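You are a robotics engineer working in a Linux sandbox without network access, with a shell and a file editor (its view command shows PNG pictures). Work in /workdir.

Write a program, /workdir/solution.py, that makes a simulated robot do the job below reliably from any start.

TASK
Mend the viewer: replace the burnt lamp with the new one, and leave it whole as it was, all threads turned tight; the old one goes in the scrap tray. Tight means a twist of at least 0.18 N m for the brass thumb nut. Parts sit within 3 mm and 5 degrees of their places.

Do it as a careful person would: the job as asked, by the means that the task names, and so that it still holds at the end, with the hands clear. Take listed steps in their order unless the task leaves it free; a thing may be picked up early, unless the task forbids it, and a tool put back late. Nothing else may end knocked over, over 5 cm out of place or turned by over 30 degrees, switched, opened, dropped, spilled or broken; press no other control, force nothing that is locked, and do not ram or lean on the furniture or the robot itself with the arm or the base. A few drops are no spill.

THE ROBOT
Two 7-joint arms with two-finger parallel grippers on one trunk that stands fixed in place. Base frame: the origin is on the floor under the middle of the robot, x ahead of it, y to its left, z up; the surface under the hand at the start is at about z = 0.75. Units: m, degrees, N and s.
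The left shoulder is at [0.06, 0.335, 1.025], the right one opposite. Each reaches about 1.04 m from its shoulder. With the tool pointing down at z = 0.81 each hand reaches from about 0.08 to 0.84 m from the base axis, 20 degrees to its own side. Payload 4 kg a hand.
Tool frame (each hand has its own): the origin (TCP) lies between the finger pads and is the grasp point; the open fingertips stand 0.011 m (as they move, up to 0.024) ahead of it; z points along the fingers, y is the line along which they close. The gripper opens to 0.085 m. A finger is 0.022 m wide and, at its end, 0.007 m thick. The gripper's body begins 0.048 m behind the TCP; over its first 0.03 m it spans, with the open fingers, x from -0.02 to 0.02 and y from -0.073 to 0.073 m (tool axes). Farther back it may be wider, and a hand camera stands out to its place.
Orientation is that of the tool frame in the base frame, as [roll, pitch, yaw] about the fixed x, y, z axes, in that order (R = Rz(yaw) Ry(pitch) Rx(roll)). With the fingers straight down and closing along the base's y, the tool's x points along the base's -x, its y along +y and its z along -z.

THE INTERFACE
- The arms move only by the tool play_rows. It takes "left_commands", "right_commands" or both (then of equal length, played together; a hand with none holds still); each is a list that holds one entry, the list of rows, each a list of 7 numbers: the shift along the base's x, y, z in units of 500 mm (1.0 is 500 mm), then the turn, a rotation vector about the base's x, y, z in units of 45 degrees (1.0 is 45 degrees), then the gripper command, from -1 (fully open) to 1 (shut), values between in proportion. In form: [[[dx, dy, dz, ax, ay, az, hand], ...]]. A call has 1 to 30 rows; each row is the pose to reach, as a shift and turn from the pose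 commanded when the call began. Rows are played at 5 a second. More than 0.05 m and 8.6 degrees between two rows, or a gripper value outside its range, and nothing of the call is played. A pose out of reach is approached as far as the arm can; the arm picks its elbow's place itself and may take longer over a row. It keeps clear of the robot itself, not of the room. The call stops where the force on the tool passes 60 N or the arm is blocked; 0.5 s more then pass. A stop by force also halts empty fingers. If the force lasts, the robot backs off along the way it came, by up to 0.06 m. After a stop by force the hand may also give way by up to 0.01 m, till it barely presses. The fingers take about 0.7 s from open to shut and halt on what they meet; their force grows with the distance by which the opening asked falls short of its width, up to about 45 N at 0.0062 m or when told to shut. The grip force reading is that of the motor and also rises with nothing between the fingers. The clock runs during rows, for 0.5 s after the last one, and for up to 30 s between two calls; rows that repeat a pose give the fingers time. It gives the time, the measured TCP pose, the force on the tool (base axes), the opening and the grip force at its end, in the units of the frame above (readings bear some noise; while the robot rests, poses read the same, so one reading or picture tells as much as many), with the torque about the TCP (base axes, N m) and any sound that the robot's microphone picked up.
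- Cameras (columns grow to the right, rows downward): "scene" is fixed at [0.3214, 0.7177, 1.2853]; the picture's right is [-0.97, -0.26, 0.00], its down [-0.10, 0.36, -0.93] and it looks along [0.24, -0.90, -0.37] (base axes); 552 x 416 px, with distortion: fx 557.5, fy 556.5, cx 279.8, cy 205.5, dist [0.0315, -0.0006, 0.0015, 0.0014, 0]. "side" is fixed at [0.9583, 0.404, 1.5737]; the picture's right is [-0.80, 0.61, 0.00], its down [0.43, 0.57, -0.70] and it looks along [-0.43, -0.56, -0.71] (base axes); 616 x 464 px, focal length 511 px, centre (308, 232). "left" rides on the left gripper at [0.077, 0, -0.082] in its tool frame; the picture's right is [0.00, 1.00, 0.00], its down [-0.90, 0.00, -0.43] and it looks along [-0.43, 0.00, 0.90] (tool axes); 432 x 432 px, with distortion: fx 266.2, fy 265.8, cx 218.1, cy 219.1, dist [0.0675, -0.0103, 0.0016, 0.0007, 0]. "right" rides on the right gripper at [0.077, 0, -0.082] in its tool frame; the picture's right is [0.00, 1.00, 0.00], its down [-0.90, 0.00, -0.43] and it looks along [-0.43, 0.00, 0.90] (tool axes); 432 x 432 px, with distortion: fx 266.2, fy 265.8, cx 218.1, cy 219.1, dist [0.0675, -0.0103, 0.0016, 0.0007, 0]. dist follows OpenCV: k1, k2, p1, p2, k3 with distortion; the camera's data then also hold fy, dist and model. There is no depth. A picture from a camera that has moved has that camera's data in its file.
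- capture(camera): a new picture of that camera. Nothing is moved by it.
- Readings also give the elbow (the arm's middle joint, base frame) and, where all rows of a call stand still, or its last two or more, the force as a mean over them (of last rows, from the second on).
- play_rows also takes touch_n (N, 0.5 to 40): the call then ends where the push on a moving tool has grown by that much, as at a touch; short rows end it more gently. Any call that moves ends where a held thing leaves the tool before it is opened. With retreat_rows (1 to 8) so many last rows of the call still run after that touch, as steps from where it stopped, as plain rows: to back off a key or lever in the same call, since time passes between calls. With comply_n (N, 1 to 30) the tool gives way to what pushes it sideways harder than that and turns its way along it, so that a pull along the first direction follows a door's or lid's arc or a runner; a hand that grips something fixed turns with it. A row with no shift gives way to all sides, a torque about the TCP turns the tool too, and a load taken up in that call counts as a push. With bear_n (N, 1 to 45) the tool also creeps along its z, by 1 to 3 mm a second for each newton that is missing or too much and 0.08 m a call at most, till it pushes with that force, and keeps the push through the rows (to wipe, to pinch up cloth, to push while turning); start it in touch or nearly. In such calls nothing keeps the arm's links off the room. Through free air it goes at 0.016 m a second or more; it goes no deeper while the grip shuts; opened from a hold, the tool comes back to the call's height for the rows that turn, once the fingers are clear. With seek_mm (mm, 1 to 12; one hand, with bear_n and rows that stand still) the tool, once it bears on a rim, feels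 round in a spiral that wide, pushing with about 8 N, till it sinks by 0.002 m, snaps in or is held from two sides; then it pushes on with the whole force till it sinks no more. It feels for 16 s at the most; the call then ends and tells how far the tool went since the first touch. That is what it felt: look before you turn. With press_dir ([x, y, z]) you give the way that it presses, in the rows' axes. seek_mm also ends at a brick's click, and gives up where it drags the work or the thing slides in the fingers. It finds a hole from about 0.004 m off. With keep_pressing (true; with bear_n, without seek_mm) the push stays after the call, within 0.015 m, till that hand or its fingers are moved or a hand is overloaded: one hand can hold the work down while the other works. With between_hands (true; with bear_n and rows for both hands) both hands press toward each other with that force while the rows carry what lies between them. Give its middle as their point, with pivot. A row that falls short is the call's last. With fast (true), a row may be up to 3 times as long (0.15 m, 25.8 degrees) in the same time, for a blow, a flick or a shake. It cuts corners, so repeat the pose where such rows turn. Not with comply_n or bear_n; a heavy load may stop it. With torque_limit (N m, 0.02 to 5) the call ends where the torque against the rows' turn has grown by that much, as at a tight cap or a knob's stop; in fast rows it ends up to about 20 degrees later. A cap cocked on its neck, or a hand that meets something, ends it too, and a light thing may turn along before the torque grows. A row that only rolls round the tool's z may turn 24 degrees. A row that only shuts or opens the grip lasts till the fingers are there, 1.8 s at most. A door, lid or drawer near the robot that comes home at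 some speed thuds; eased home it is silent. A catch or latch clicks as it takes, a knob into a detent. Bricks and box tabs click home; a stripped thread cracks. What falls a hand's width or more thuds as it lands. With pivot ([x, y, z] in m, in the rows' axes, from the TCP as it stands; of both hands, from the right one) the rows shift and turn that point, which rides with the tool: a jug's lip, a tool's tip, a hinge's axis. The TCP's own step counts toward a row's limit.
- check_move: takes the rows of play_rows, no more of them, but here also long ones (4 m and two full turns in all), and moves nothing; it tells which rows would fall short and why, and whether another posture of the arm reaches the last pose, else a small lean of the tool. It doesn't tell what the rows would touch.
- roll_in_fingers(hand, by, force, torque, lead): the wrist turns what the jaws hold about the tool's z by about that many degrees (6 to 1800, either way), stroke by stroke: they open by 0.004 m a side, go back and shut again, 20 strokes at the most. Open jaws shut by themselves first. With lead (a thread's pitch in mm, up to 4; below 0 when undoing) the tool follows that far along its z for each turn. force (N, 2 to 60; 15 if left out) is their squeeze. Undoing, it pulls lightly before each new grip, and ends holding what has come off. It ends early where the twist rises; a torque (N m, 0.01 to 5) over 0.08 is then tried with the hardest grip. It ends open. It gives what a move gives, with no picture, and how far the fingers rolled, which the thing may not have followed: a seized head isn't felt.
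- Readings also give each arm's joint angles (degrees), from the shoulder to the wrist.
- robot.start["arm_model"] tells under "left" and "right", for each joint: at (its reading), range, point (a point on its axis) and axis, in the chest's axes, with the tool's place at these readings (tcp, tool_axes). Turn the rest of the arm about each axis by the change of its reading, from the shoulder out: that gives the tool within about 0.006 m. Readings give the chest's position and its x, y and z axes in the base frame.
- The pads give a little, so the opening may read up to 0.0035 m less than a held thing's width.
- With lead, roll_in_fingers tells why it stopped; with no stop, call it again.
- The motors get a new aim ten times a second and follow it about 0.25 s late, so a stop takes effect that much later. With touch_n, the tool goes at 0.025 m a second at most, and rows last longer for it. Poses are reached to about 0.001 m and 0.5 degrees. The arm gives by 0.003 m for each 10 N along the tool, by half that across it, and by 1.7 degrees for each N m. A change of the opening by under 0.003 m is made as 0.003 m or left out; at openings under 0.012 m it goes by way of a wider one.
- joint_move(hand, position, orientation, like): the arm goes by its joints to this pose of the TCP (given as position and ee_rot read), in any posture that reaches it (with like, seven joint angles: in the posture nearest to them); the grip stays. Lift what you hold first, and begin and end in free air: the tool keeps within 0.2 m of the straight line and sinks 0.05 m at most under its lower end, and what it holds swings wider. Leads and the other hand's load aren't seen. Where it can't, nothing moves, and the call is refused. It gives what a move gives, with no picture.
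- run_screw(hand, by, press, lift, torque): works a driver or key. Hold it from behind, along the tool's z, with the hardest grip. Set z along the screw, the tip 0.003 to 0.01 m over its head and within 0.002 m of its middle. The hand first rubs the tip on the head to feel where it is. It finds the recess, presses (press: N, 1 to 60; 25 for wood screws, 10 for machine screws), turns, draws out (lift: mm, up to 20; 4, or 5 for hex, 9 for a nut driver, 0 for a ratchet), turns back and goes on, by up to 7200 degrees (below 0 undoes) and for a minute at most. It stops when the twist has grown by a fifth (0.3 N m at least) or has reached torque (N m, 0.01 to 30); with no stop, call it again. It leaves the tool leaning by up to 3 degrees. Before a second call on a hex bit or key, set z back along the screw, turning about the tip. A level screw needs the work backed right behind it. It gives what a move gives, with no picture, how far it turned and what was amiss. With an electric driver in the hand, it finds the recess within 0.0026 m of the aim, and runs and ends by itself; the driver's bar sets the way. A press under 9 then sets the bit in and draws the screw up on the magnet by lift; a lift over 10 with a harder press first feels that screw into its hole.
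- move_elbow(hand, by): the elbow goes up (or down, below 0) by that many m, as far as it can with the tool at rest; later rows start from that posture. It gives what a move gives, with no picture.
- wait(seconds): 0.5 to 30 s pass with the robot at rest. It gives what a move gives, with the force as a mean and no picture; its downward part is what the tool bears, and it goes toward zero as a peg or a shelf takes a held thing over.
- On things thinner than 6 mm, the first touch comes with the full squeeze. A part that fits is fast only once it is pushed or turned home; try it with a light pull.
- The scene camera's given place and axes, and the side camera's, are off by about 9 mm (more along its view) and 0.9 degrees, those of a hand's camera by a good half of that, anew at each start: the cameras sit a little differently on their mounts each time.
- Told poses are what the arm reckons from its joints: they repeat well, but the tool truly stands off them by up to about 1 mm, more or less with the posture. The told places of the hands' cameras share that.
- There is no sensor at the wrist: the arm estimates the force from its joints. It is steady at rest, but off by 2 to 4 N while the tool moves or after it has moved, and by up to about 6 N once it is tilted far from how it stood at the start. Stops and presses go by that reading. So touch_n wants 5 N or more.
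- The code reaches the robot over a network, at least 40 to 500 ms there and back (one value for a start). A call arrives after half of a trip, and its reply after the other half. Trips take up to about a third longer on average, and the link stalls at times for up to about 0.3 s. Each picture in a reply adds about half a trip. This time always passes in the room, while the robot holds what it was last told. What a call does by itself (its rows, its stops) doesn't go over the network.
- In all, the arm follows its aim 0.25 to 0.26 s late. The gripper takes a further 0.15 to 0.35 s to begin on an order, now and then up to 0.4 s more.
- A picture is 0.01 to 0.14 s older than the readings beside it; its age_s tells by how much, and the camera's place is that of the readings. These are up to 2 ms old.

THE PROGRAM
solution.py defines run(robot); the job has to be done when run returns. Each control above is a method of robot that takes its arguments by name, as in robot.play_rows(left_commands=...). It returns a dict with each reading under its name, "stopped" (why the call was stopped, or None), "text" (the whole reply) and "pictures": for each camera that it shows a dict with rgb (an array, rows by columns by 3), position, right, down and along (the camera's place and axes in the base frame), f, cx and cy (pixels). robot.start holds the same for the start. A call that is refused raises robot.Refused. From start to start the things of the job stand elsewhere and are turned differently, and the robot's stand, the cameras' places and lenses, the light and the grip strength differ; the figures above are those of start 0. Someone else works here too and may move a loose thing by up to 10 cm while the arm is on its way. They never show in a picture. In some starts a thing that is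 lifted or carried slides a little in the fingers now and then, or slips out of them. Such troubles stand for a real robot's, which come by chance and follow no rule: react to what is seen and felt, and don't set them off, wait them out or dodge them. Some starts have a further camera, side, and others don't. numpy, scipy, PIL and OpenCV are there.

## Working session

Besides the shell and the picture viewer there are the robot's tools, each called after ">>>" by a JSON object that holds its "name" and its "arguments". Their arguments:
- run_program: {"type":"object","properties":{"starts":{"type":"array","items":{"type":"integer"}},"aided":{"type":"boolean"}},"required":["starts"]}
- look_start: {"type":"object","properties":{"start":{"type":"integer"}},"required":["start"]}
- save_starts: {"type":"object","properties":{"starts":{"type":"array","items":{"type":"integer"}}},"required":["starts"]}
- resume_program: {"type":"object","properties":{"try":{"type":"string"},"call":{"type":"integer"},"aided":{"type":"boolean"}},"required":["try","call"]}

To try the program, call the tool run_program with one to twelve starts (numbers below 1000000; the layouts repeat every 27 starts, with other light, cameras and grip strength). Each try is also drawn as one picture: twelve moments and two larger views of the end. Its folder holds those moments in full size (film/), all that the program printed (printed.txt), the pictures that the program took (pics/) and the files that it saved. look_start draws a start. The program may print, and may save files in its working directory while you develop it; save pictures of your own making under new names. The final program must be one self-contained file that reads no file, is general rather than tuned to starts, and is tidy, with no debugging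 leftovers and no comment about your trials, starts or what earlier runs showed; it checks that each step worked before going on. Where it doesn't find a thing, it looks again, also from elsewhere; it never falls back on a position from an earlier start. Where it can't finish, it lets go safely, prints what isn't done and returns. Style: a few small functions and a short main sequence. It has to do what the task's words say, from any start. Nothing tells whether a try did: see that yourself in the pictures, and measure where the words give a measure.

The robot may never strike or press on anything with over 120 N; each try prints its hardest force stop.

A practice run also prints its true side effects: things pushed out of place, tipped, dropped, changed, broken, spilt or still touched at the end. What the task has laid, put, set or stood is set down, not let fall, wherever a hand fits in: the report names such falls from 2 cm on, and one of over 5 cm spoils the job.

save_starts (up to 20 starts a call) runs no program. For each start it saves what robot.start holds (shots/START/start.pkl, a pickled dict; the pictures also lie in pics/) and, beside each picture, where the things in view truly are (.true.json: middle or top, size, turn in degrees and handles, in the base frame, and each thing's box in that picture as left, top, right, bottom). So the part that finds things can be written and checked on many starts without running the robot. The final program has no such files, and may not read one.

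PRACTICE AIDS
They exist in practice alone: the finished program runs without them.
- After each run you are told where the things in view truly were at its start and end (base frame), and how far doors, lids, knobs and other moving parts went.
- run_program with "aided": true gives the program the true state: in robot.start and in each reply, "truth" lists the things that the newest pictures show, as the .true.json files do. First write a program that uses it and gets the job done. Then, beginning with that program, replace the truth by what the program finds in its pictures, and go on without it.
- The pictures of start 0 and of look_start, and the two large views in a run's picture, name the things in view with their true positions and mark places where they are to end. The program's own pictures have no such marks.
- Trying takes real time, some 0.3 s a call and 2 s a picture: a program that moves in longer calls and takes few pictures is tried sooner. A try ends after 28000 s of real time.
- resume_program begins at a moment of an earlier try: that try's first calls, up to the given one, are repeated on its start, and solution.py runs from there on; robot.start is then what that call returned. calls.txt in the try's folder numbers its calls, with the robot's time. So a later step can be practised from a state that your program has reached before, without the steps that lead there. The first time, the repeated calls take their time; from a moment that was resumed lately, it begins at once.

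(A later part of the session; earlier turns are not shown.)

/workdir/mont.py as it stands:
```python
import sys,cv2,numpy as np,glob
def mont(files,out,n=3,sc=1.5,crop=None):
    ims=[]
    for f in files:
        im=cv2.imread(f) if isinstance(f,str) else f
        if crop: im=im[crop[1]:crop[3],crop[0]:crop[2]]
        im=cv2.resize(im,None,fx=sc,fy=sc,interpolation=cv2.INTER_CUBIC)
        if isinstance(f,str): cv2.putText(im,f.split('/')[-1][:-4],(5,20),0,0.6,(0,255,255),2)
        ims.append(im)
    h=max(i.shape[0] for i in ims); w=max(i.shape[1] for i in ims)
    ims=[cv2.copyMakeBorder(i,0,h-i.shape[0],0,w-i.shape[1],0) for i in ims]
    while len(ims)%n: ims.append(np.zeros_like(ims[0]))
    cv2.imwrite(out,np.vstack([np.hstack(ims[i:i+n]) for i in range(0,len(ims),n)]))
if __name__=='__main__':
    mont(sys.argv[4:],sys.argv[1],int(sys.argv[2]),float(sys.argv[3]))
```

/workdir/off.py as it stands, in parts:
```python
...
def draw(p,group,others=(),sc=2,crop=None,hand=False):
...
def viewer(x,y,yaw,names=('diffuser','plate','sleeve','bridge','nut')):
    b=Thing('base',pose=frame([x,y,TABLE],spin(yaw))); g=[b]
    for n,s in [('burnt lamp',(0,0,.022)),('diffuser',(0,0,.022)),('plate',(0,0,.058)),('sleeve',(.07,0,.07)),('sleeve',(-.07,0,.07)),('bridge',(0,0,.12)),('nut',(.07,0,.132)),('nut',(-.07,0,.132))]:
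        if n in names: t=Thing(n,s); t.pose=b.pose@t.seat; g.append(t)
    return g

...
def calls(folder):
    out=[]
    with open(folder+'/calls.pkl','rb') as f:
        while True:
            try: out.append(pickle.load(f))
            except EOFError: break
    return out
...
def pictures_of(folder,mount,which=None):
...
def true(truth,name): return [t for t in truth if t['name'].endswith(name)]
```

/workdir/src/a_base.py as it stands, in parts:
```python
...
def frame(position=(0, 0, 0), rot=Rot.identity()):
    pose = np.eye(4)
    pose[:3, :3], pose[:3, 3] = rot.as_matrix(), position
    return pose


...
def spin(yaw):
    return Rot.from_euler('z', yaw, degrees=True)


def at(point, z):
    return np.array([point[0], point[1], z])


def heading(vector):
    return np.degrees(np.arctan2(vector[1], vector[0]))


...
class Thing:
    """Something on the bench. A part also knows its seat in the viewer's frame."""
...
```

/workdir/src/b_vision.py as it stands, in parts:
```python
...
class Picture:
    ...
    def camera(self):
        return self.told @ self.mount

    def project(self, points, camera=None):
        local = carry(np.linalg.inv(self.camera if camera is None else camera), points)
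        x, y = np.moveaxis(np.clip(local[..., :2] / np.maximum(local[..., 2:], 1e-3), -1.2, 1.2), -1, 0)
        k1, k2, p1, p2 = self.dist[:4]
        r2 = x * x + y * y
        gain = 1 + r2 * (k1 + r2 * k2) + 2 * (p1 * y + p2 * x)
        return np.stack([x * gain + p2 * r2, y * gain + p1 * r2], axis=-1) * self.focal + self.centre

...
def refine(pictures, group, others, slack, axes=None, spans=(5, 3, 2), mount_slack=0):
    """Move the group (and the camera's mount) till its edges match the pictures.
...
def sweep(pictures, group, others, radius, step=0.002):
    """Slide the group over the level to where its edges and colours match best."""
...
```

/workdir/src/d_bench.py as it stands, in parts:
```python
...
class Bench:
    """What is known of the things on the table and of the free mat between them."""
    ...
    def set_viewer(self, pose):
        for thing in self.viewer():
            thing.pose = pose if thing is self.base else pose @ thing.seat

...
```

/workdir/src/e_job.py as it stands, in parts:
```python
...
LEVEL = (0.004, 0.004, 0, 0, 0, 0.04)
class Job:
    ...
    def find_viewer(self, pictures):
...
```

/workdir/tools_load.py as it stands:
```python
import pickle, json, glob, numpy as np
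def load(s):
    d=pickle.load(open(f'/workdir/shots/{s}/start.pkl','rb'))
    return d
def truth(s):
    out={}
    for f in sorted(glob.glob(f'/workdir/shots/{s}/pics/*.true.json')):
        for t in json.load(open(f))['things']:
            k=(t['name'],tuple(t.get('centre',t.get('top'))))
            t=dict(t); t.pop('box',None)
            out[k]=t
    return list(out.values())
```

```bash
cd /workdir; python3 -c "
from off import *
for f in sorted(glob.glob('runs/012_*')):
    cs=calls(f); s=cs[0][2]; r=cs[1][2]
    ex=' | '.join(l for l in r['text'].split('\n') if not l.startswith(('t:','left_','right_','chest','left joints','right joints')))[:300]
    n=sum('leant' in c[2].get('text','') for c in cs)
    print(f[-2:],s['right_position'],s['right_ee_rot'],s['right_elbow'],[int(j) for j in s['right_joint angles']],'->',r['right_position'],r['right_elbow'],n,r['stopped'],ex[:150])
"; grep -n "park" -A8 lib2.py | head -40
```

```text
27 [0.3268, -0.1862, 1.2035] [180.0, 0.0, -180.0] [0.0589, -0.3371, 1.4458] [37, 0, 8, 78, 0, 102, 151] -> [0.2393, -0.3003, 1.2002] [-0.0501, -0.394, 1.4261] 0 None 
29 [0.3438, -0.1522, 1.1917] [-180.0, -0.1, -180.0] [0.0849, -0.321, 1.4452] [31, 3, 0, 76, 0, 100, 148] -> [0.2392, -0.3005, 1.1999] [-0.0531, -0.3791, 1.4271] 0 None 
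31 [0.3863, -0.2491, 1.1203] [180.0, 0.0, 180.0] [0.155, -0.4611, 1.413] [-50, 23, -92, 88, 23, 92, 138] -> [0.2472, -0.2905, 1.1948] [0.0261, -0.489, 1.4131] 17 stopped in row 10 (right hand): the arm was blocked; the commanded pose is now the measured one the right upper arm leant on something, up to 58 N | hardest press of base, trunk or arm so far: 54 N | stops so far: 1 | stopped in row 10 (right han
32 [0.3247, -0.1913, 1.217] [180.0, 0.1, -179.9] [0.0581, -0.339, 1.4449] [40, -1, 12, 76, 0, 104, 152] -> [0.2395, -0.3004, 1.1998] [-0.0459, -0.402, 1.426] 0 None 
34 [0.3431, -0.1545, 1.2132] [-180.0, 0.0, -180.0] [0.0881, -0.321, 1.445] [29, 3, -2, 71, 0, 104, 148] -> [0.2396, -0.3, 1.2004] [-0.056, -0.3749, 1.427] 0 None 
37 [0.3514, -0.1346, 1.1572] [180.0, 0.0, 180.0] [0.101, -0.3229, 1.4439] [17, 5, -18, 80, 1, 94, 144] -> [0.2391, -0.3004, 1.1999] [-0.061, -0.343, 1.4281] 0 None 
40 [0.3885, -0.2461, 1.124] [-180.0, 0.0, -180.0] [0.1119, -0.395, 1.437] [-44, 12, -72, 87, 11, 89, 152] -> [0.2397, -0.2993, 1.1995] [-0.0519, -0.225, 1.417] 0 None 
42 [0.372, -0.0558, 1.194] [-179.9, 0.0, 180.0] [0.1449, -0.261, 1.431] [41, 15, 0, 61, 0, 103, 139] -> [0.239, -0.3003, 1.1999] [-0.0489, -0.396, 1.4259] 0 None 
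45 [0.3439, -0.153, 1.1801] [180.0, 0.0, 179.9] [0.083, -0.3228, 1.445] [29, 3, -2, 78, 0, 98, 148] -> [0.2401, -0.2999, 1.1996] [-0.0558, -0.3759, 1.4268] 0 None 
48 [0.3548, -0.1247, 1.1794] [-180.0, -0.1, -179.9] [0.104, -0.308, 1.4431] [33, 6, -1, 74, 0, 98, 145] -> [0.2402, -0.2998, 1.1999] [-0.0541, -0.3812, 1.4269] 0 None 
51 [0.4483, -0.1026, 1.1164] [-180.0, 0.0, -179.9] [0.2, -0.2961, 1.4199] [15, 20, -22, 70, 7, 90, 143] -> [0.2395, -0.2996, 1.1998] [-0.062, -0.3331, 1.4268] 0 None 
53 [0.3668, -0.2776, 1.1663] [180.0, 0.0, -180.0] [0.1268, -0.4721, 1.4151] [111, -22, 71, 86, 21, 100, 142] -> [0.2664, -0.2899, 1.1928] [0.0449, -0.488, 1.4149] 17 stopped in row 9 (right hand): the arm was blocked; the commanded pose is now the measured one the right upper arm leant on something, up to 57 N | hardest press of base, trunk or arm so far: 49 N | stops so far: 1 | stopped in row 9 (right hand
58:def park_right(robot):
59-    d=np.array([0.24,-0.30,1.2])-robot.start['right_position']; n=max(5,int(np.linalg.norm(d)/0.04)+1)
60-    robot.play_rows(right_commands=[[[*map(float,d*k/n/0.5),0,0,-40/45*k/n,-1] for k in range(1,n+1)]])
61-def run(robot):
62-    try: main(robot)
63-    except Exception: log(traceback.format_exc())
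```

View /workdir/runs/012_start31/film.png

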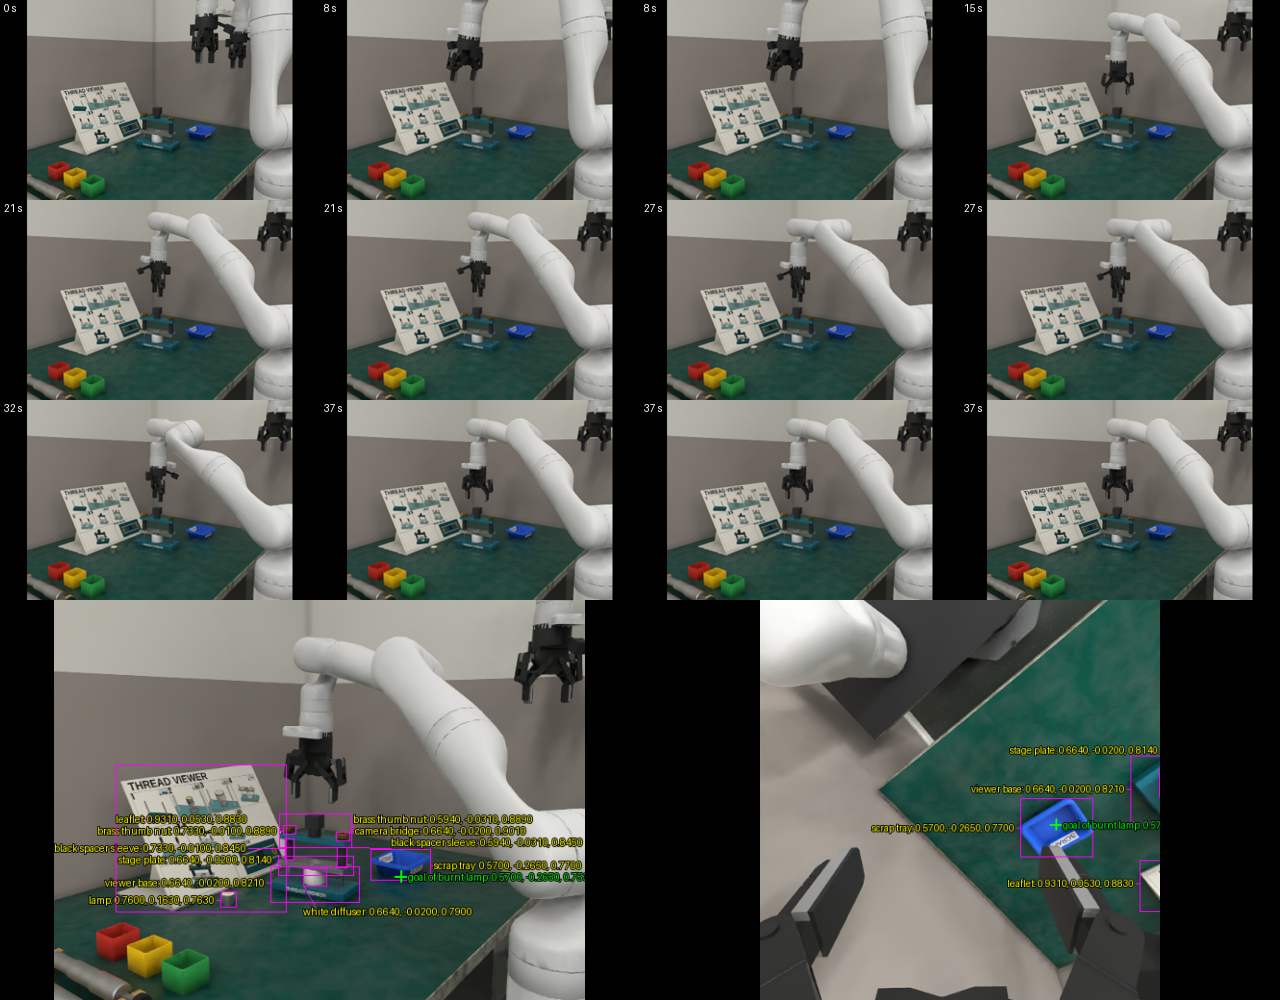

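View /workdir/v/a.png

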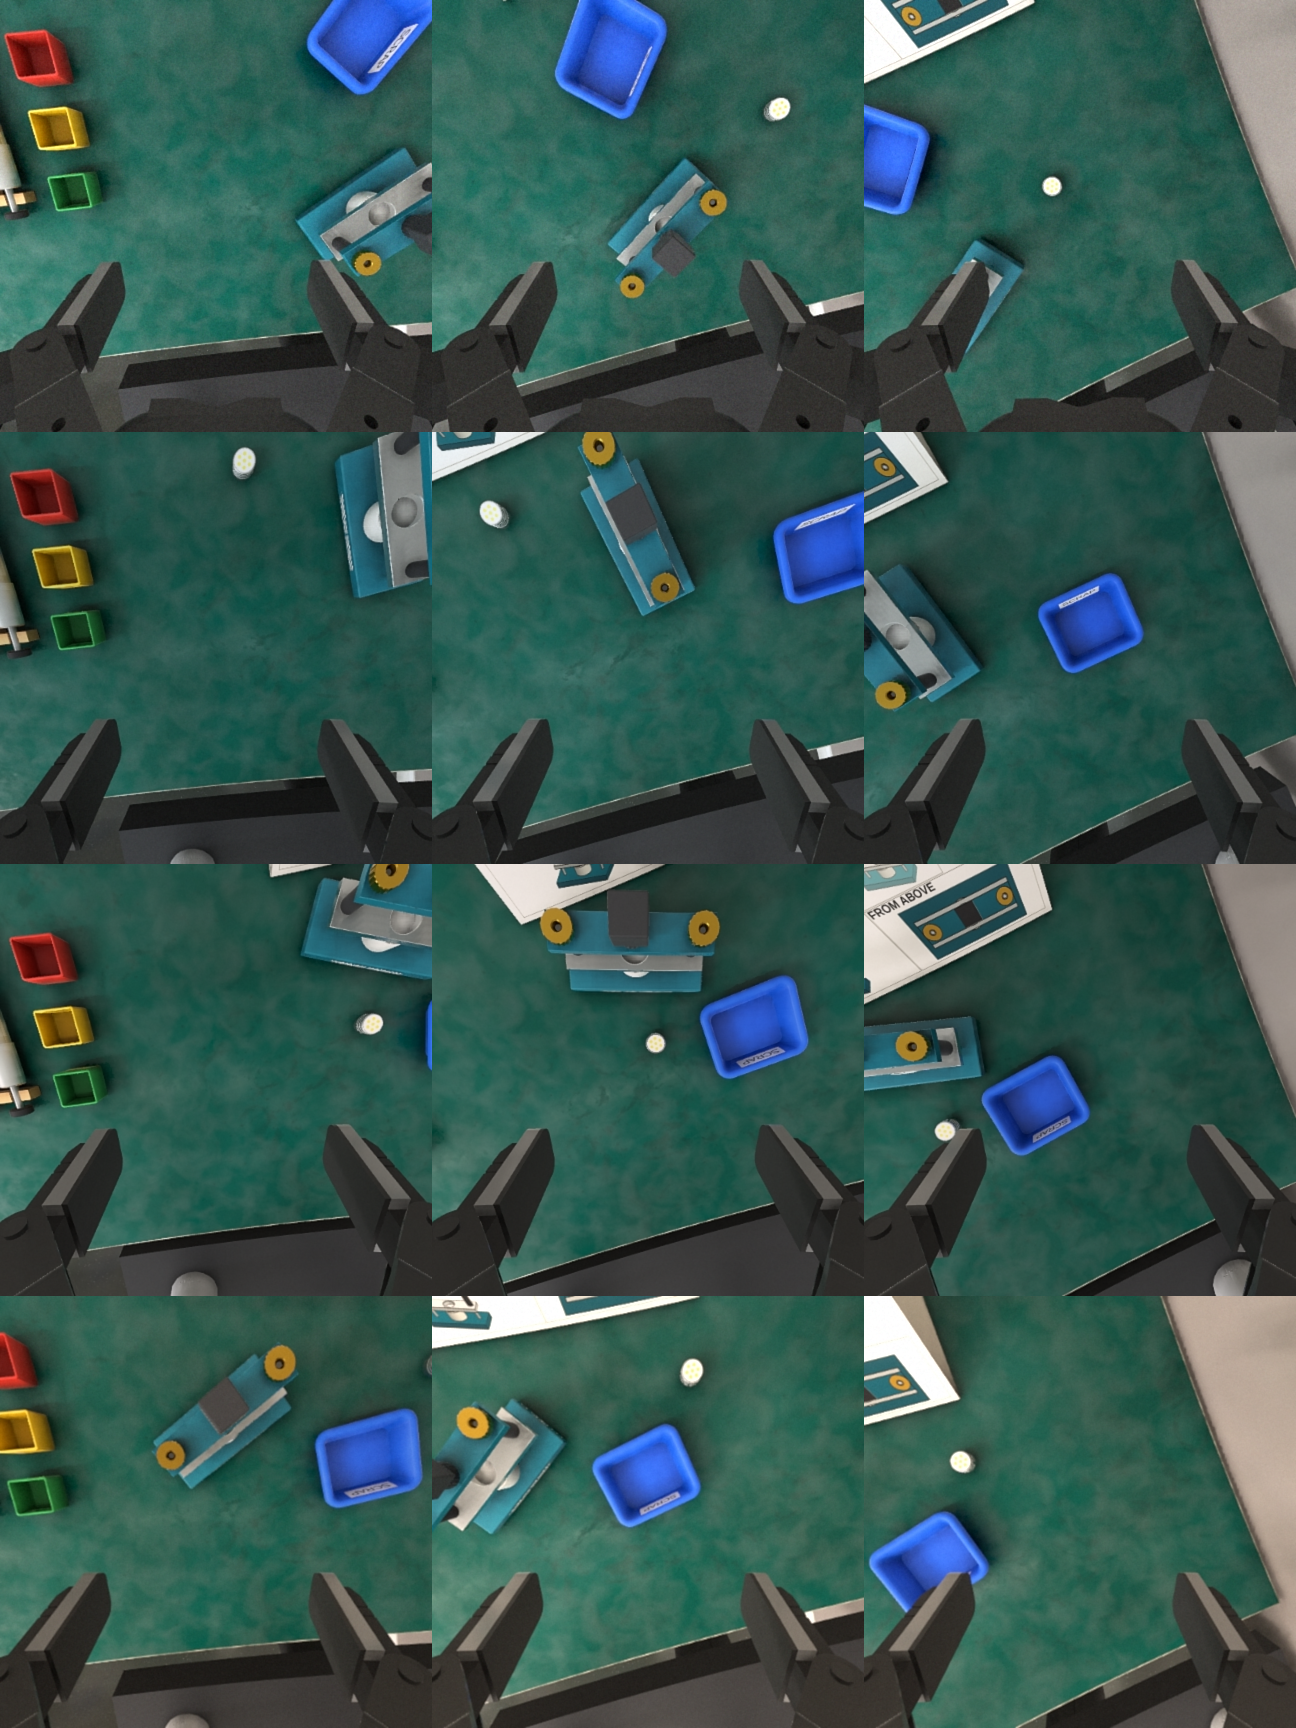

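```bash
cd /workdir; python3 -c "
from tools_load import *
for s in range(27):
    d=load(s); print(s,d['right_position'],d['right_elbow'],d['left_position'],d['left_ee_rot'],d['left_elbow'],[int(j) for j in d['left_joint angles']])
"
```

```text
0 [0.3317, -0.1775, 1.1803] [0.063, -0.3348, 1.446] [0.4367, 0.1443, 1.0874] [-180.0, 0.0, -180.0] [0.1901, 0.3371, 1.4251] [0, 18, -37, 80, 11, 84, 143]
1 [0.4289, -0.1653, 1.1213] [0.164, -0.3339, 1.4331] [0.407, 0.2131, 1.1465] [-179.9, 0.0, -179.9] [0.121, 0.3429, 1.441] [-6, 8, -30, 79, 4, 92, 156]
2 [0.3623, -0.101, 1.1814] [0.1189, -0.2931, 1.44] [0.3908, 0.243, 1.1749] [-179.9, 0.1, -179.9] [0.2031, 0.4782, 1.392] [131, -30, 73, 80, 30, 106, 129]
3 [0.4079, -0.2104, 1.1321] [0.157, -0.399, 1.4281] [0.3425, 0.1557, 1.2097] [180.0, 0.0, -179.9] [0.0859, 0.321, 1.445] [31, 3, 0, 72, 0, 103, 148]
4 [0.4192, -0.1881, 1.1229] [0.166, -0.3728, 1.4298] [0.4292, 0.1649, 1.1213] [-180.0, 0.0, -180.0] [0.173, 0.346, 1.4301] [-4, 16, -39, 77, 10, 89, 146]
5 [0.4199, -0.1878, 1.1501] [0.1461, -0.342, 1.437] [0.4461, 0.1119, 1.0875] [180.0, 0.0, -179.9] [0.1999, 0.3059, 1.4211] [12, 20, -25, 76, 8, 85, 142]
6 [0.3656, -0.0869, 1.1387] [0.1248, -0.289, 1.4389] [0.4082, 0.2122, 1.1465] [180.0, 0.0, -179.9] [0.1422, 0.3781, 1.4352] [-25, 13, -57, 78, 11, 93, 149]
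7 [0.4192, -0.189, 1.1583] [0.1479, -0.3449, 1.4362] [0.4168, 0.1962, 1.1408] [180.0, 0.1, -179.9] [0.1409, 0.348, 1.4371] [-8, 11, -36, 78, 7, 92, 152]
8 [0.4351, -0.1492, 1.1091] [0.182, -0.3361, 1.428] [0.41, 0.2081, 1.1677] [179.9, 0.0, 180.0] [0.1291, 0.3431, 1.4399] [-5, 10, -30, 74, 5, 96, 155]
9 [0.4292, -0.1651, 1.1214] [0.1672, -0.3409, 1.4321] [0.4081, 0.212, 1.1278] [180.0, 0.0, -179.9] [0.173, 0.42, 1.42] [-34, 20, -76, 82, 20, 92, 139]
10 [0.4368, -0.1431, 1.1183] [0.186, -0.3331, 1.4259] [0.4218, 0.1827, 1.1497] [180.0, 0.0, -180.0] [0.1448, 0.33, 1.4369] [4, 12, -23, 75, 4, 94, 153]
11 [0.3264, -0.1869, 1.2073] [0.0601, -0.3369, 1.4461] [0.4516, 0.0861, 1.1183] [-180.0, 0.0, 180.0] [0.208, 0.2841, 1.4161] [19, 21, -20, 67, 7, 92, 142]
12 [0.416, -0.1952, 1.1566] [0.1521, -0.3631, 1.4339] [0.4064, 0.2146, 1.1152] [180.0, 0.0, -180.0] [0.122, 0.3459, 1.441] [-8, 9, -32, 85, 4, 87, 156]
13 [0.3456, -0.1486, 1.1932] [0.087, -0.3179, 1.4449] [0.4374, 0.1424, 1.1372] [180.0, 0.0, -179.9] [0.1789, 0.32, 1.4281] [7, 16, -27, 71, 7, 93, 146]
14 [0.4291, -0.1654, 1.1479] [0.1672, -0.3372, 1.432] [0.4085, 0.2097, 1.1717] [180.0, 0.0, 180.0] [0.146, 0.3759, 1.434] [-23, 14, -56, 73, 11, 98, 148]
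15 [0.3716, -0.0581, 1.1854] [0.144, -0.265, 1.432] [0.3431, 0.3061, 1.1862] [180.0, 0.0, 180.0] [0.104, 0.4919, 1.411] [-69, 24, -111, 82, 23, 105, 143]
16 [0.428, -0.1675, 1.135] [0.1641, -0.339, 1.432] [0.3998, 0.2267, 1.1431] [-180.0, 0.0, -179.9] [0.1132, 0.354, 1.442] [-17, 8, -41, 81, 5, 91, 157]
17 [0.3536, -0.1285, 1.1619] [0.0988, -0.311, 1.443] [0.4051, 0.2184, 1.1437] [180.0, 0.0, 180.0] [0.1811, 0.435, 1.414] [-37, 23, -83, 79, 23, 96, 137]
18 [0.3603, -0.1085, 1.1631] [0.1121, -0.3001, 1.441] [0.4223, 0.1804, 1.1285] [-180.0, -0.1, -179.8] [0.145, 0.326, 1.437] [6, 11, -20, 78, 4, 90, 153]
19 [0.3102, -0.2132, 1.2123] [0.0479, -0.368, 1.4441] [0.3645, 0.0902, 1.1639] [180.0, 0.0, 179.9] [0.1272, 0.2929, 1.4389] [32, 10, -6, 73, 1, 96, 140]
20 [0.4364, -0.1451, 1.1326] [0.179, -0.3249, 1.4278] [0.3475, 0.1457, 1.163] [-180.0, 0.0, -179.9] [0.092, 0.3281, 1.444] [14, 4, -20, 80, 1, 95, 145]
21 [0.4214, -0.1838, 1.1324] [0.1611, -0.3598, 1.4321] [0.4233, 0.18, 1.1188] [-179.9, 0.1, -179.9] [0.179, 0.3791, 1.4249] [-18, 18, -58, 79, 15, 90, 141]
22 [0.4081, -0.2125, 1.1635] [0.1421, -0.3752, 1.435] [0.3998, 0.2275, 1.1467] [-179.9, 0.0, -179.9] [0.1699, 0.439, 1.416] [-40, 22, -85, 80, 22, 96, 138]
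23 [0.4486, -0.3076, 1.1115] [0.181, -0.4721, 1.4019] [0.4486, 0.0996, 1.0871] [-180.0, 0.0, -180.0] [0.2072, 0.2991, 1.4178] [14, 21, -25, 74, 8, 86, 141]
24 [0.3655, -0.0911, 1.177] [0.1261, -0.2899, 1.4381] [0.3391, 0.1623, 1.1961] [180.0, 0.0, 180.0] [0.0771, 0.3251, 1.4452] [32, 2, 1, 76, 0, 101, 149]
25 [0.3602, -0.1073, 1.1848] [0.1161, -0.2969, 1.4411] [0.4001, 0.2266, 1.133] [-179.9, 0.0, -180.0] [0.1149, 0.3609, 1.441] [-22, 9, -46, 83, 6, 90, 156]
26 [0.3234, -0.191, 1.2029] [0.056, -0.3421, 1.4449] [0.4429, 0.1232, 1.1288] [-180.0, 0.0, 180.0] [0.1969, 0.318, 1.423] [7, 19, -31, 70, 10, 92, 142]
```

```bash
cd /workdir; cat > t1.py <<'EOF'
from off import *
import time
class R: pass
for f in sorted(glob.glob('runs/012_*')):
    job=Job.__new__(Job); job.bench=b=Bench()
    ps=pictures_of(f,b.mount)
    tr=true(calls(f)[0][2]['truth'],'base')[0]
    def err(): return '%s %.1f'%(np.round((b.base.place-at(tr['centre'],.75))*1e3,1),(heading(b.base.pose[:3,0])-tr['yaw']+90)%180-90)
    t=time.time(); a=job.find_viewer(ps[:3]); print(f[-2:],'%.2f'%a,err(),'%.1fs'%(time.time()-t),end=' | ')
    t=time.time(); a=refine(ps[3:7],b.viewer(),[],LEVEL,spans=(8,5,3,2),mount_slack=[.003]*3+[.01]*3)
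    print('%.2f'%a,err(),np.round(b.mount[:3,3]*1e3,1),np.round(Rot.from_matrix(b.mount[:3,:3]).as_rotvec(degrees=True),2),'%.1fs'%(time.time()-t),end=' | ')
    a=refine(ps[7:11],b.viewer(),[],LEVEL,spans=(3,2,2),mount_slack=[.003]*3+[.01]*3)
    print('%.2f'%a,err(),np.round(b.mount[:3,3]*1e3,1),np.round(Rot.from_matrix(b.mount[:3,:3]).as_rotvec(degrees=True),2))
EOF
python3 t1.py
```

```text
27 0.50 [5.1 1.8 0. ] 0.9 12.1s | 0.71 [ 1.  -0.1  0. ] 1.1 [-0.   2.6 -7.8] [-0.23  0.51 -0.28] 0.3s | 0.68 [1.1 0.2 0. ] 1.1 [ 0.   2.9 -7.9] [-0.18  0.48 -0.28]
29 0.56 [-0.2 -5.7  0. ] -0.7 11.7s | 0.37 [ 0.3 -3.5  0. ] 0.9 [ 0.8  3.5 -4.9] [ 0.26  0.02 -1.77] 0.4s | 0.38 [ 0.3 -2.7  0. ] 1.0 [-0.2  2.7 -5.4] [ 0.07  0.11 -1.69]
31 0.57 [-7.7  0.9  0. ] -0.4 14.8s | 0.28 [-4.3  4.8  0. ] -11.3 [17.5 10.2  0.1] [ 2.53 -5.53 10.12] 0.4s | 0.28 [-3.2  5.8  0. ] -18.3 [23.9 12.3  1.9] [ 2.74 -7.97 16.8 ]
32 0.52 [7.4 1.6 0. ] -0.8 14.0s | 0.26 [6. 3. 0.] 0.9 [-2.2 -2.4  1. ] [-0.43  0.6   0.3 ] 0.4s | 0.26 [6.7 3.7 0. ] -1.9 [ 0.5 -3.3  0.5] [-0.67 -0.47  3.04]
34 0.50 [ 3.5 -8.4  0. ] -0.5 13.1s | 0.26 [ 3.9 -6.8  0. ] -0.0 [ 0.2 -0.3 -8.1] [ 0.1  -0.78  0.01] 0.4s | 0.25 [ 4.2 -7.1  0. ] 0.0 [-0.7 -0.2 -8.2] [ 0.17 -0.56  0.04]
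37 0.60 [0.9 1.2 0. ] -0.2 18.0s | 0.66 [-0.1  0.5  0. ] -0.3 [0.7 0.1 2.4] [-0.09  0.1   0.23] 0.3s | 0.65 [-0.1  0.4  0. ] -0.2 [ 0.3 -0.1  2.3] [-0.15  0.13  0.12]
40 0.49 [-0.6  5.   0. ] -0.4 15.0s | 0.67 [0.2 1.1 0. ] -0.1 [-1.2 -2.1 -8.8] [-0.38  0.7   0.17] 0.4s | 0.65 [0.3 1.  0. ] 0.0 [-1.6 -1.9 -8.6] [-0.35  0.77  0.07]
42 0.56 [-2.8  4.1  0. ] -0.2 17.6s | 0.68 [-0.3 -0.6  0. ] -0.5 [ 2.8 -0.   0.9] [0.75 0.16 0.24] 0.4s | 0.69 [-0.2 -0.4  0. ] -0.6 [4.4 0.  1.4] [ 0.77 -0.13  0.3 ]
45 0.52 [-4.7  1.6  0. ] -0.5 14.5s | 0.70 [-1.5  0.6  0. ] -0.2 [ 1.7 -0.2 -9.4] [ 0.31 -0.31 -0.21] 0.4s | 0.69 [-1.5  0.7  0. ] -0.2 [ 1.8 -0.4 -9.6] [ 0.32 -0.39 -0.24]
48 0.46 [-1.6 -7.5  0. ] 0.2 8.2s | 0.31 [ 3.3 -6.9  0. ] 51.9 [-57.5  21.3   3.2] [ -1.8   20.02 -47.63] 0.4s | 0.27 [ 3.3 -6.   0. ] 52.1 [-58.9  24.4   2.5] [ -1.07  20.64 -47.38]
51 0.56 [1.7 6.9 0. ] 0.5 10.7s | 0.32 [1.3 4.9 0. ] 0.1 [-0.5  2.5 -5.2] [-0.    0.63  0.16] 0.4s | 0.32 [1.2 4.5 0. ] 0.5 [ 1.1  2.2 -5.1] [-0.09  0.41 -0.05]
53 0.35 [ 0.7 -9.6  0. ] -0.7 16.6s | 0.39 [-0.5 -5.9  0. ] -0.4 [-0.1 -9.1 -4.2] [-2.55 -0.77  0.09] 0.4s | 0.37 [-0.5 -5.8  0. ] -0.4 [-0.7 -9.1 -1.6] [-2.53 -0.66  0.3 ]
```

```bash
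cd /workdir; cat > t1.py <<'EOF'
from off import *
import time,sys
MS=[.004,.004,.006]+[.008]*3
def calibrate(b,close,far):
    pose,seen=b.base.pose,[]
    for p in close:
        b.set_viewer(pose); sweep([p],b.viewer(),[],0.02); refine([p],b.viewer(),[],(.004,.004,.008,0,0,.03))
        seen.append(b.base.place-pose[:3,3])
    A=np.vstack([np.hstack([np.eye(3)[:,:2],-p.camera[:3,:3]]) for p in close])
    x=np.linalg.lstsq(A,np.concatenate(seen),rcond=None)[0]
    b.mount[:]=b.mount@frame(x[2:]); b.set_viewer(frame([*x[:2],0])@pose)
    return refine(close+far,b.viewer(),[],LEVEL,spans=(5,3,2,2),mount_slack=MS)
if __name__=='__main__':
  out={}
  for f in sorted(glob.glob('runs/012_*')):
    b=Bench(); ps=pictures_of(f,b.mount)
    tr=true(calls(f)[0][2]['truth'],'base')[0]
    def err(): return '%s %.1f'%(np.round((b.base.place-at(tr['centre'],.75))[:2]*1e3,1),(heading(b.base.pose[:3,0])-tr['yaw']+90)%180-90)
    def mo(): return '%s %s'%(np.round(b.mount[:3,3]*1e3,1),np.round(Rot.from_matrix(b.mount[:3,:3]).as_rotvec(degrees=True),2))
    for idx in ([3,4,5,6],[7,8,9,10],list(range(3,13))):
        b.mount[:]=np.eye(4); b.set_viewer(frame(at(tr['centre'],.75)+np.r_[np.random.randn(2)*.004,0],spin(tr['yaw']+np.random.randn())))
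        t=time.time(); a=calibrate(b,[ps[i] for i in idx],ps[:3]); print(f[-2:],'%.2f'%a,err(),mo(),end=' | ')
    print('%.1f'%(time.time()-t)); out[f]=(b.mount.copy(),b.base.pose)
  pickle.dump(out,open('v/cal.pkl','wb'))
EOF
python3 t1.py
```

```text
27 0.70 [ 1.  -0.1] 0.3 [ 0.8  2.9 -7.7] [-0.17  0.23  0.41] | 27 0.69 [1.1 0.2] 0.3 [ 1.   3.2 -7.8] [-0.12  0.18  0.42] | 27 0.70 [1.  0.1] 0.3 [ 0.9  3.1 -7.8] [-0.13  0.19  0.4 ] | 2.2
29 0.70 [0.4 0.3] -0.1 [-2.6  2.5 -5.4] [ 0.08 -0.23 -0.67] | 29 0.70 [0.2 0.4] -0.0 [-2.2  2.7 -5.3] [ 0.08 -0.29 -0.7 ] | 29 0.70 [0.2 0.4] -0.0 [-2.2  2.7 -5.4] [ 0.08 -0.3  -0.7 ] | 2.2
31 0.69 [-0.6 -0. ] -0.1 [ 0.5 -4.9  0.7] [ 0.45 -0.33 -0.07] | 31 0.68 [-0.7  0.2] -0.1 [ 0.8 -4.7  0.8] [ 0.47 -0.38 -0.11] | 31 0.69 [-0.7  0.1] -0.1 [ 0.5 -4.7  0.6] [ 0.47 -0.33 -0.08] | 1.9
32 0.70 [-0.1  0.2] 0.3 [-2.1  4.1  3.8] [-0.39  0.45  0.97] | 32 0.69 [-0.2  0.3] 0.3 [-2.4  4.1  3.8] [-0.41  0.49  0.98] | 32 0.70 [-0.2  0.2] 0.3 [-2.2  4.1  3.6] [-0.41  0.48  0.98] | 2.2
34 0.72 [1.2 1.5] 0.2 [-5.7  6.5 -4.9] [ 0.17 -0.51 -0.09] | 34 0.70 [1.2 1.4] 0.2 [-5.8  6.5 -5. ] [ 0.17 -0.48 -0.08] | 34 0.71 [1.2 1.3] 0.2 [-5.9  6.5 -5. ] [ 0.18 -0.47 -0.09] | 2.0
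37 0.66 [-0.1  0.5] -0.3 [0.7 0.1 2.5] [-0.08  0.08  0.24] | 37 0.65 [-0.1  0.4] -0.2 [0.1 0.1 2.4] [-0.08  0.17  0.22] | 37 0.66 [-0.1  0.4] -0.3 [0.4 0.1 2.4] [-0.08  0.14  0.23] | 2.0
40 0.66 [0.2 1.1] -0.4 [-1.1 -2.2 -8.7] [-0.41  0.66  0.44] | 40 0.65 [0.3 1. ] -0.4 [-1.4 -1.9 -8.6] [-0.34  0.7   0.46] | 40 0.66 [0.2 1. ] -0.4 [-1.3 -2.  -8.8] [-0.37  0.68  0.45] | 2.0
42 0.68 [-0.3 -0.7] -0.1 [ 3.  -0.2  1.4] [ 0.72  0.23 -0.15] | 42 0.68 [-0.2 -0.5] -0.1 [ 3.5 -0.1  1.5] [ 0.76  0.13 -0.19] | 42 0.68 [-0.3 -0.6] -0.1 [ 3.4 -0.1  1.4] [ 0.76  0.17 -0.19] | 2.0
45 0.70 [-1.4  0.7] -0.2 [ 1.1  0.1 -9.6] [ 0.37 -0.15 -0.19] | 45 0.69 [-1.5  0.7] -0.1 [ 0.8 -0.5 -9.7] [ 0.27 -0.13 -0.2 ] | 45 0.70 [-1.5  0.6] -0.2 [ 1.  -0.4 -9.7] [ 0.29 -0.15 -0.21] | 2.0
48 0.71 [0.9 0.2] -0.1 [-7.2  4.  -9.9] [ 0.12  0.05 -0.28] | 48 0.71 [0.9 0.2] -0.1 [-7.2  4.2 -9.7] [ 0.16  0.04 -0.28] | 48 0.71 [0.9 0.1] -0.1 [-7.1  4.1 -9.8] [ 0.16  0.03 -0.28] | 2.0
51 0.70 [-0.3  0.1] 0.1 [ 6.5  1.6 -5.3] [-0.2   0.14  0.15] | 51 0.69 [-0.2  0.2] 0.2 [ 6.7  1.5 -5.4] [-0.2   0.11  0.14] | 51 0.70 [-0.2  0.2] 0.1 [ 6.7  1.3 -5.4] [-0.27  0.09  0.15] | 1.9
53 0.69 [-0.2  0.1] -0.5 [-1.9 -0.7  9.9] [-0.07 -0.54  0.11] | 53 0.69 [-0.3  0.2] -0.4 [-1.6 -0.8  9.8] [-0.09 -0.57  0.1 ] | 53 0.69 [-0.2  0.1] -0.5 [-1.8 -0.9  9.8] [-0.13 -0.52  0.13] | 2.1
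```

```bash
cd /workdir; cat > t2.py <<'EOF'
from off import *
cal=pickle.load(open('v/cal.pkl','rb')); ims=[]
for s,i in ((34,7),(45,12)):
    f='runs/012_start%d'%s; b=Bench(); b.mount[:]=cal[f][0]; b.set_viewer(cal[f][1]); p=pictures_of(f,b.mount,[i])[0]
    ims.append(draw(p,b.viewer(),[],2.0,hand=True))
mont(ims,'v/a.png',2,1.0)
EOF
python3 t2.py
```

```text
(no output)
```

View /workdir/v/a.png

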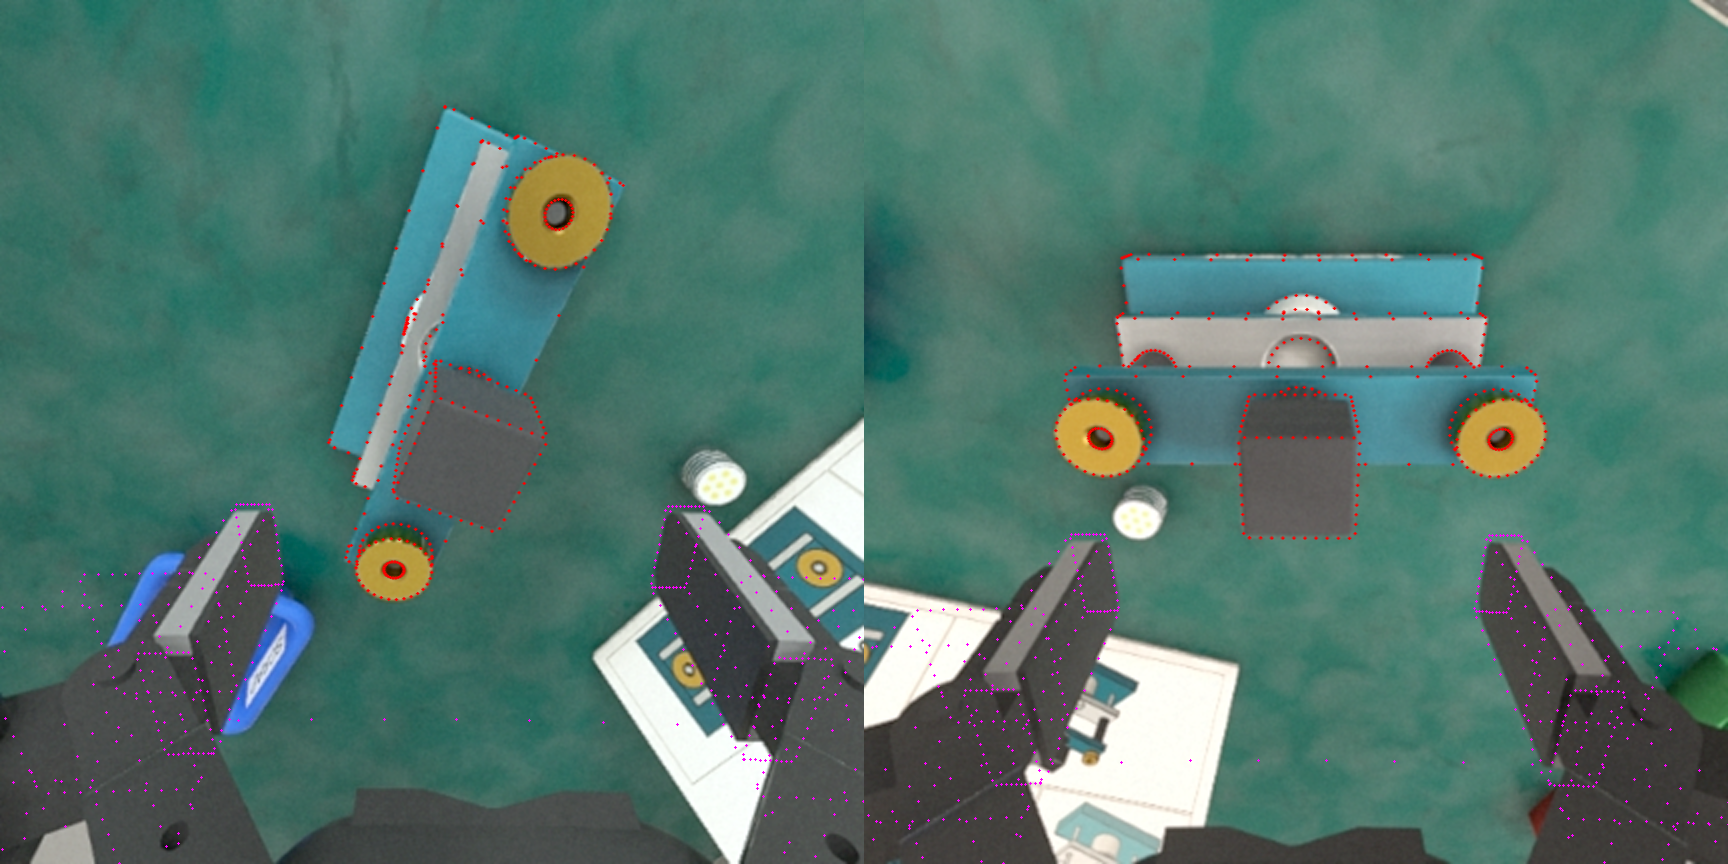

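```bash
cd /workdir; cat > t2.py <<'EOF'
from off import *
cal=pickle.load(open('v/cal.pkl','rb')); ims=[]
for f in sorted(cal):
    b=Bench(); b.mount[:]=cal[f][0]; ps=pictures_of(f,b.mount); s=''
    for p in ps[3:]:
        b.set_viewer(cal[f][1]); refine([p],b.viewer(),[],LEVEL,spans=(3,2,2)); d=(b.base.place-cal[f][1][:3,3])*1e3
        s+='(%.1f %.1f %.1f) '%(d[0],d[1],heading(b.base.pose[:3,0])-heading(cal[f][1][:3,0]))
    print(f[-2:],s.replace('0.','.'))
    if f[-2:] in ('32','42','51','27'):
        tr=true(calls(f)[0][2]['truth'],'tray')[0]; t=Thing('tray',pose=frame(at(tr['top'],.75),spin(tr['yaw'])))
        p=min(ps,key=lambda p:np.linalg.norm(p.project(t.place)-(216,170))); ims.append(draw(p,[t],[],3,crop=480))
mont(ims,'v/a.png',4,1.0)
EOF
python3 t2.py
```

```text
27 (.1 -.2 .0) (-.1 .1 -.1) (.0 -.1 -.1) (-.1 -.3 .0) (.1 -.1 .0) (.1 .1 -.0) (.2 .1 .0) (-.1 .4 -.0) (.0 -.1 .0) (-.3 .1 -.1) 
29 (.1 -.2 .0) (.6 .3 .0) (.1 -.3 -.1) (-.1 .1 .1) (-.0 .1 .1) (-.1 .1 -.1) (.1 -.2 .1) (.0 -.1 -.0) (-.2 .1 .1) (-.2 .1 .0) 
31 (.1 .1 .1) (-.3 -.2 -.1) (-.0 -.2 -.1) (.3 -.1 -.0) (-.1 .1 .1) (-.1 .6 -.1) (.1 .3 .1) (-.2 .0 -.0) (-.0 -.2 -.1) (-.1 -.2 .0) 
32 (.2 -.2 -.1) (-.0 .0 .1) (.0 .2 -.1) (.3 -.0 -.1) (.0 .2 .0) (.2 .0 .0) (-.2 .0 -.1) (.1 .2 .1) (-.3 -.1 -.1) (-.1 -.1 .0) 
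34 (-.1 .1 -.0) (-.0 .0 .1) (.2 -.0 .2) (-.2 .2 -.1) (.0 .1 -.0) (-.1 .1 .2) (-.0 -.1 .0) (-.0 -.1 .1) (.2 -.2 -.1) (.0 -.1 -.0) 
37 (.3 -.1 -.0) (.2 .1 -.0) (-.2 .0 .1) (-.3 .1 -.2) (.1 -.1 -.1) (.3 -.1 .1) (-.0 -.3 .0) (-.1 .2 .0) (-.1 -.1 -.0) (.0 .1 -.0) 
40 (.0 .3 -.0) (-.0 -.0 -.1) (.0 .0 .0) (-.2 -.0 .1) (.1 -.0 .1) (-.0 -.3 .1) (.2 -.2 -.0) (-.0 .2 -.1) (.0 -.1 -.0) (-.3 -.1 -.1) 
42 (-.2 -.3 -.0) (.2 .1 .1) (-.1 -.4 -.0) (-.2 -.1 .1) (-.2 .2 -.0) (.2 -.1 -.0) (.2 .1 .0) (.1 .3 .0) (-.1 -.0 -.0) (.0 -.0 -.0) 
45 (.1 -.1 -.1) (-.2 -.1 -.0) (.2 -.2 -.1) (.1 .2 .0) (.0 -.1 .0) (-.2 -.3 .1) (-.2 .4 -.1) (.1 .1 .0) (.1 -.2 -.2) (.0 -.1 -.0) 
48 (-.1 .0 .0) (-.0 .1 .1) (-.1 .0 .1) (.1 -.0 -.1) (.0 -.0 -.1) (.1 .1 .1) (-.1 .1 .0) (-.2 .1 .0) (-.1 -.1 -.1) (.0 -.2 -.0) 
51 (.0 -.1 .0) (-.2 -.1 -.0) (.1 -.0 .1) (-.4 -.1 -.2) (.2 -.3 -.2) (-.0 .2 .1) (.2 -.0 .1) (-.1 .0 -.0) (.1 .1 -.0) (.3 .3 -.0) 
53 (.0 .3 .0) (-.2 -.1 .1) (.3 .0 .1) (.1 -.1 -.2) (-.2 -.0 -.1) (.2 .2 .1) (-.0 .2 .0) (-.0 .1 .0) (.1 .1 -.1) (.1 -.5 .0) 
```

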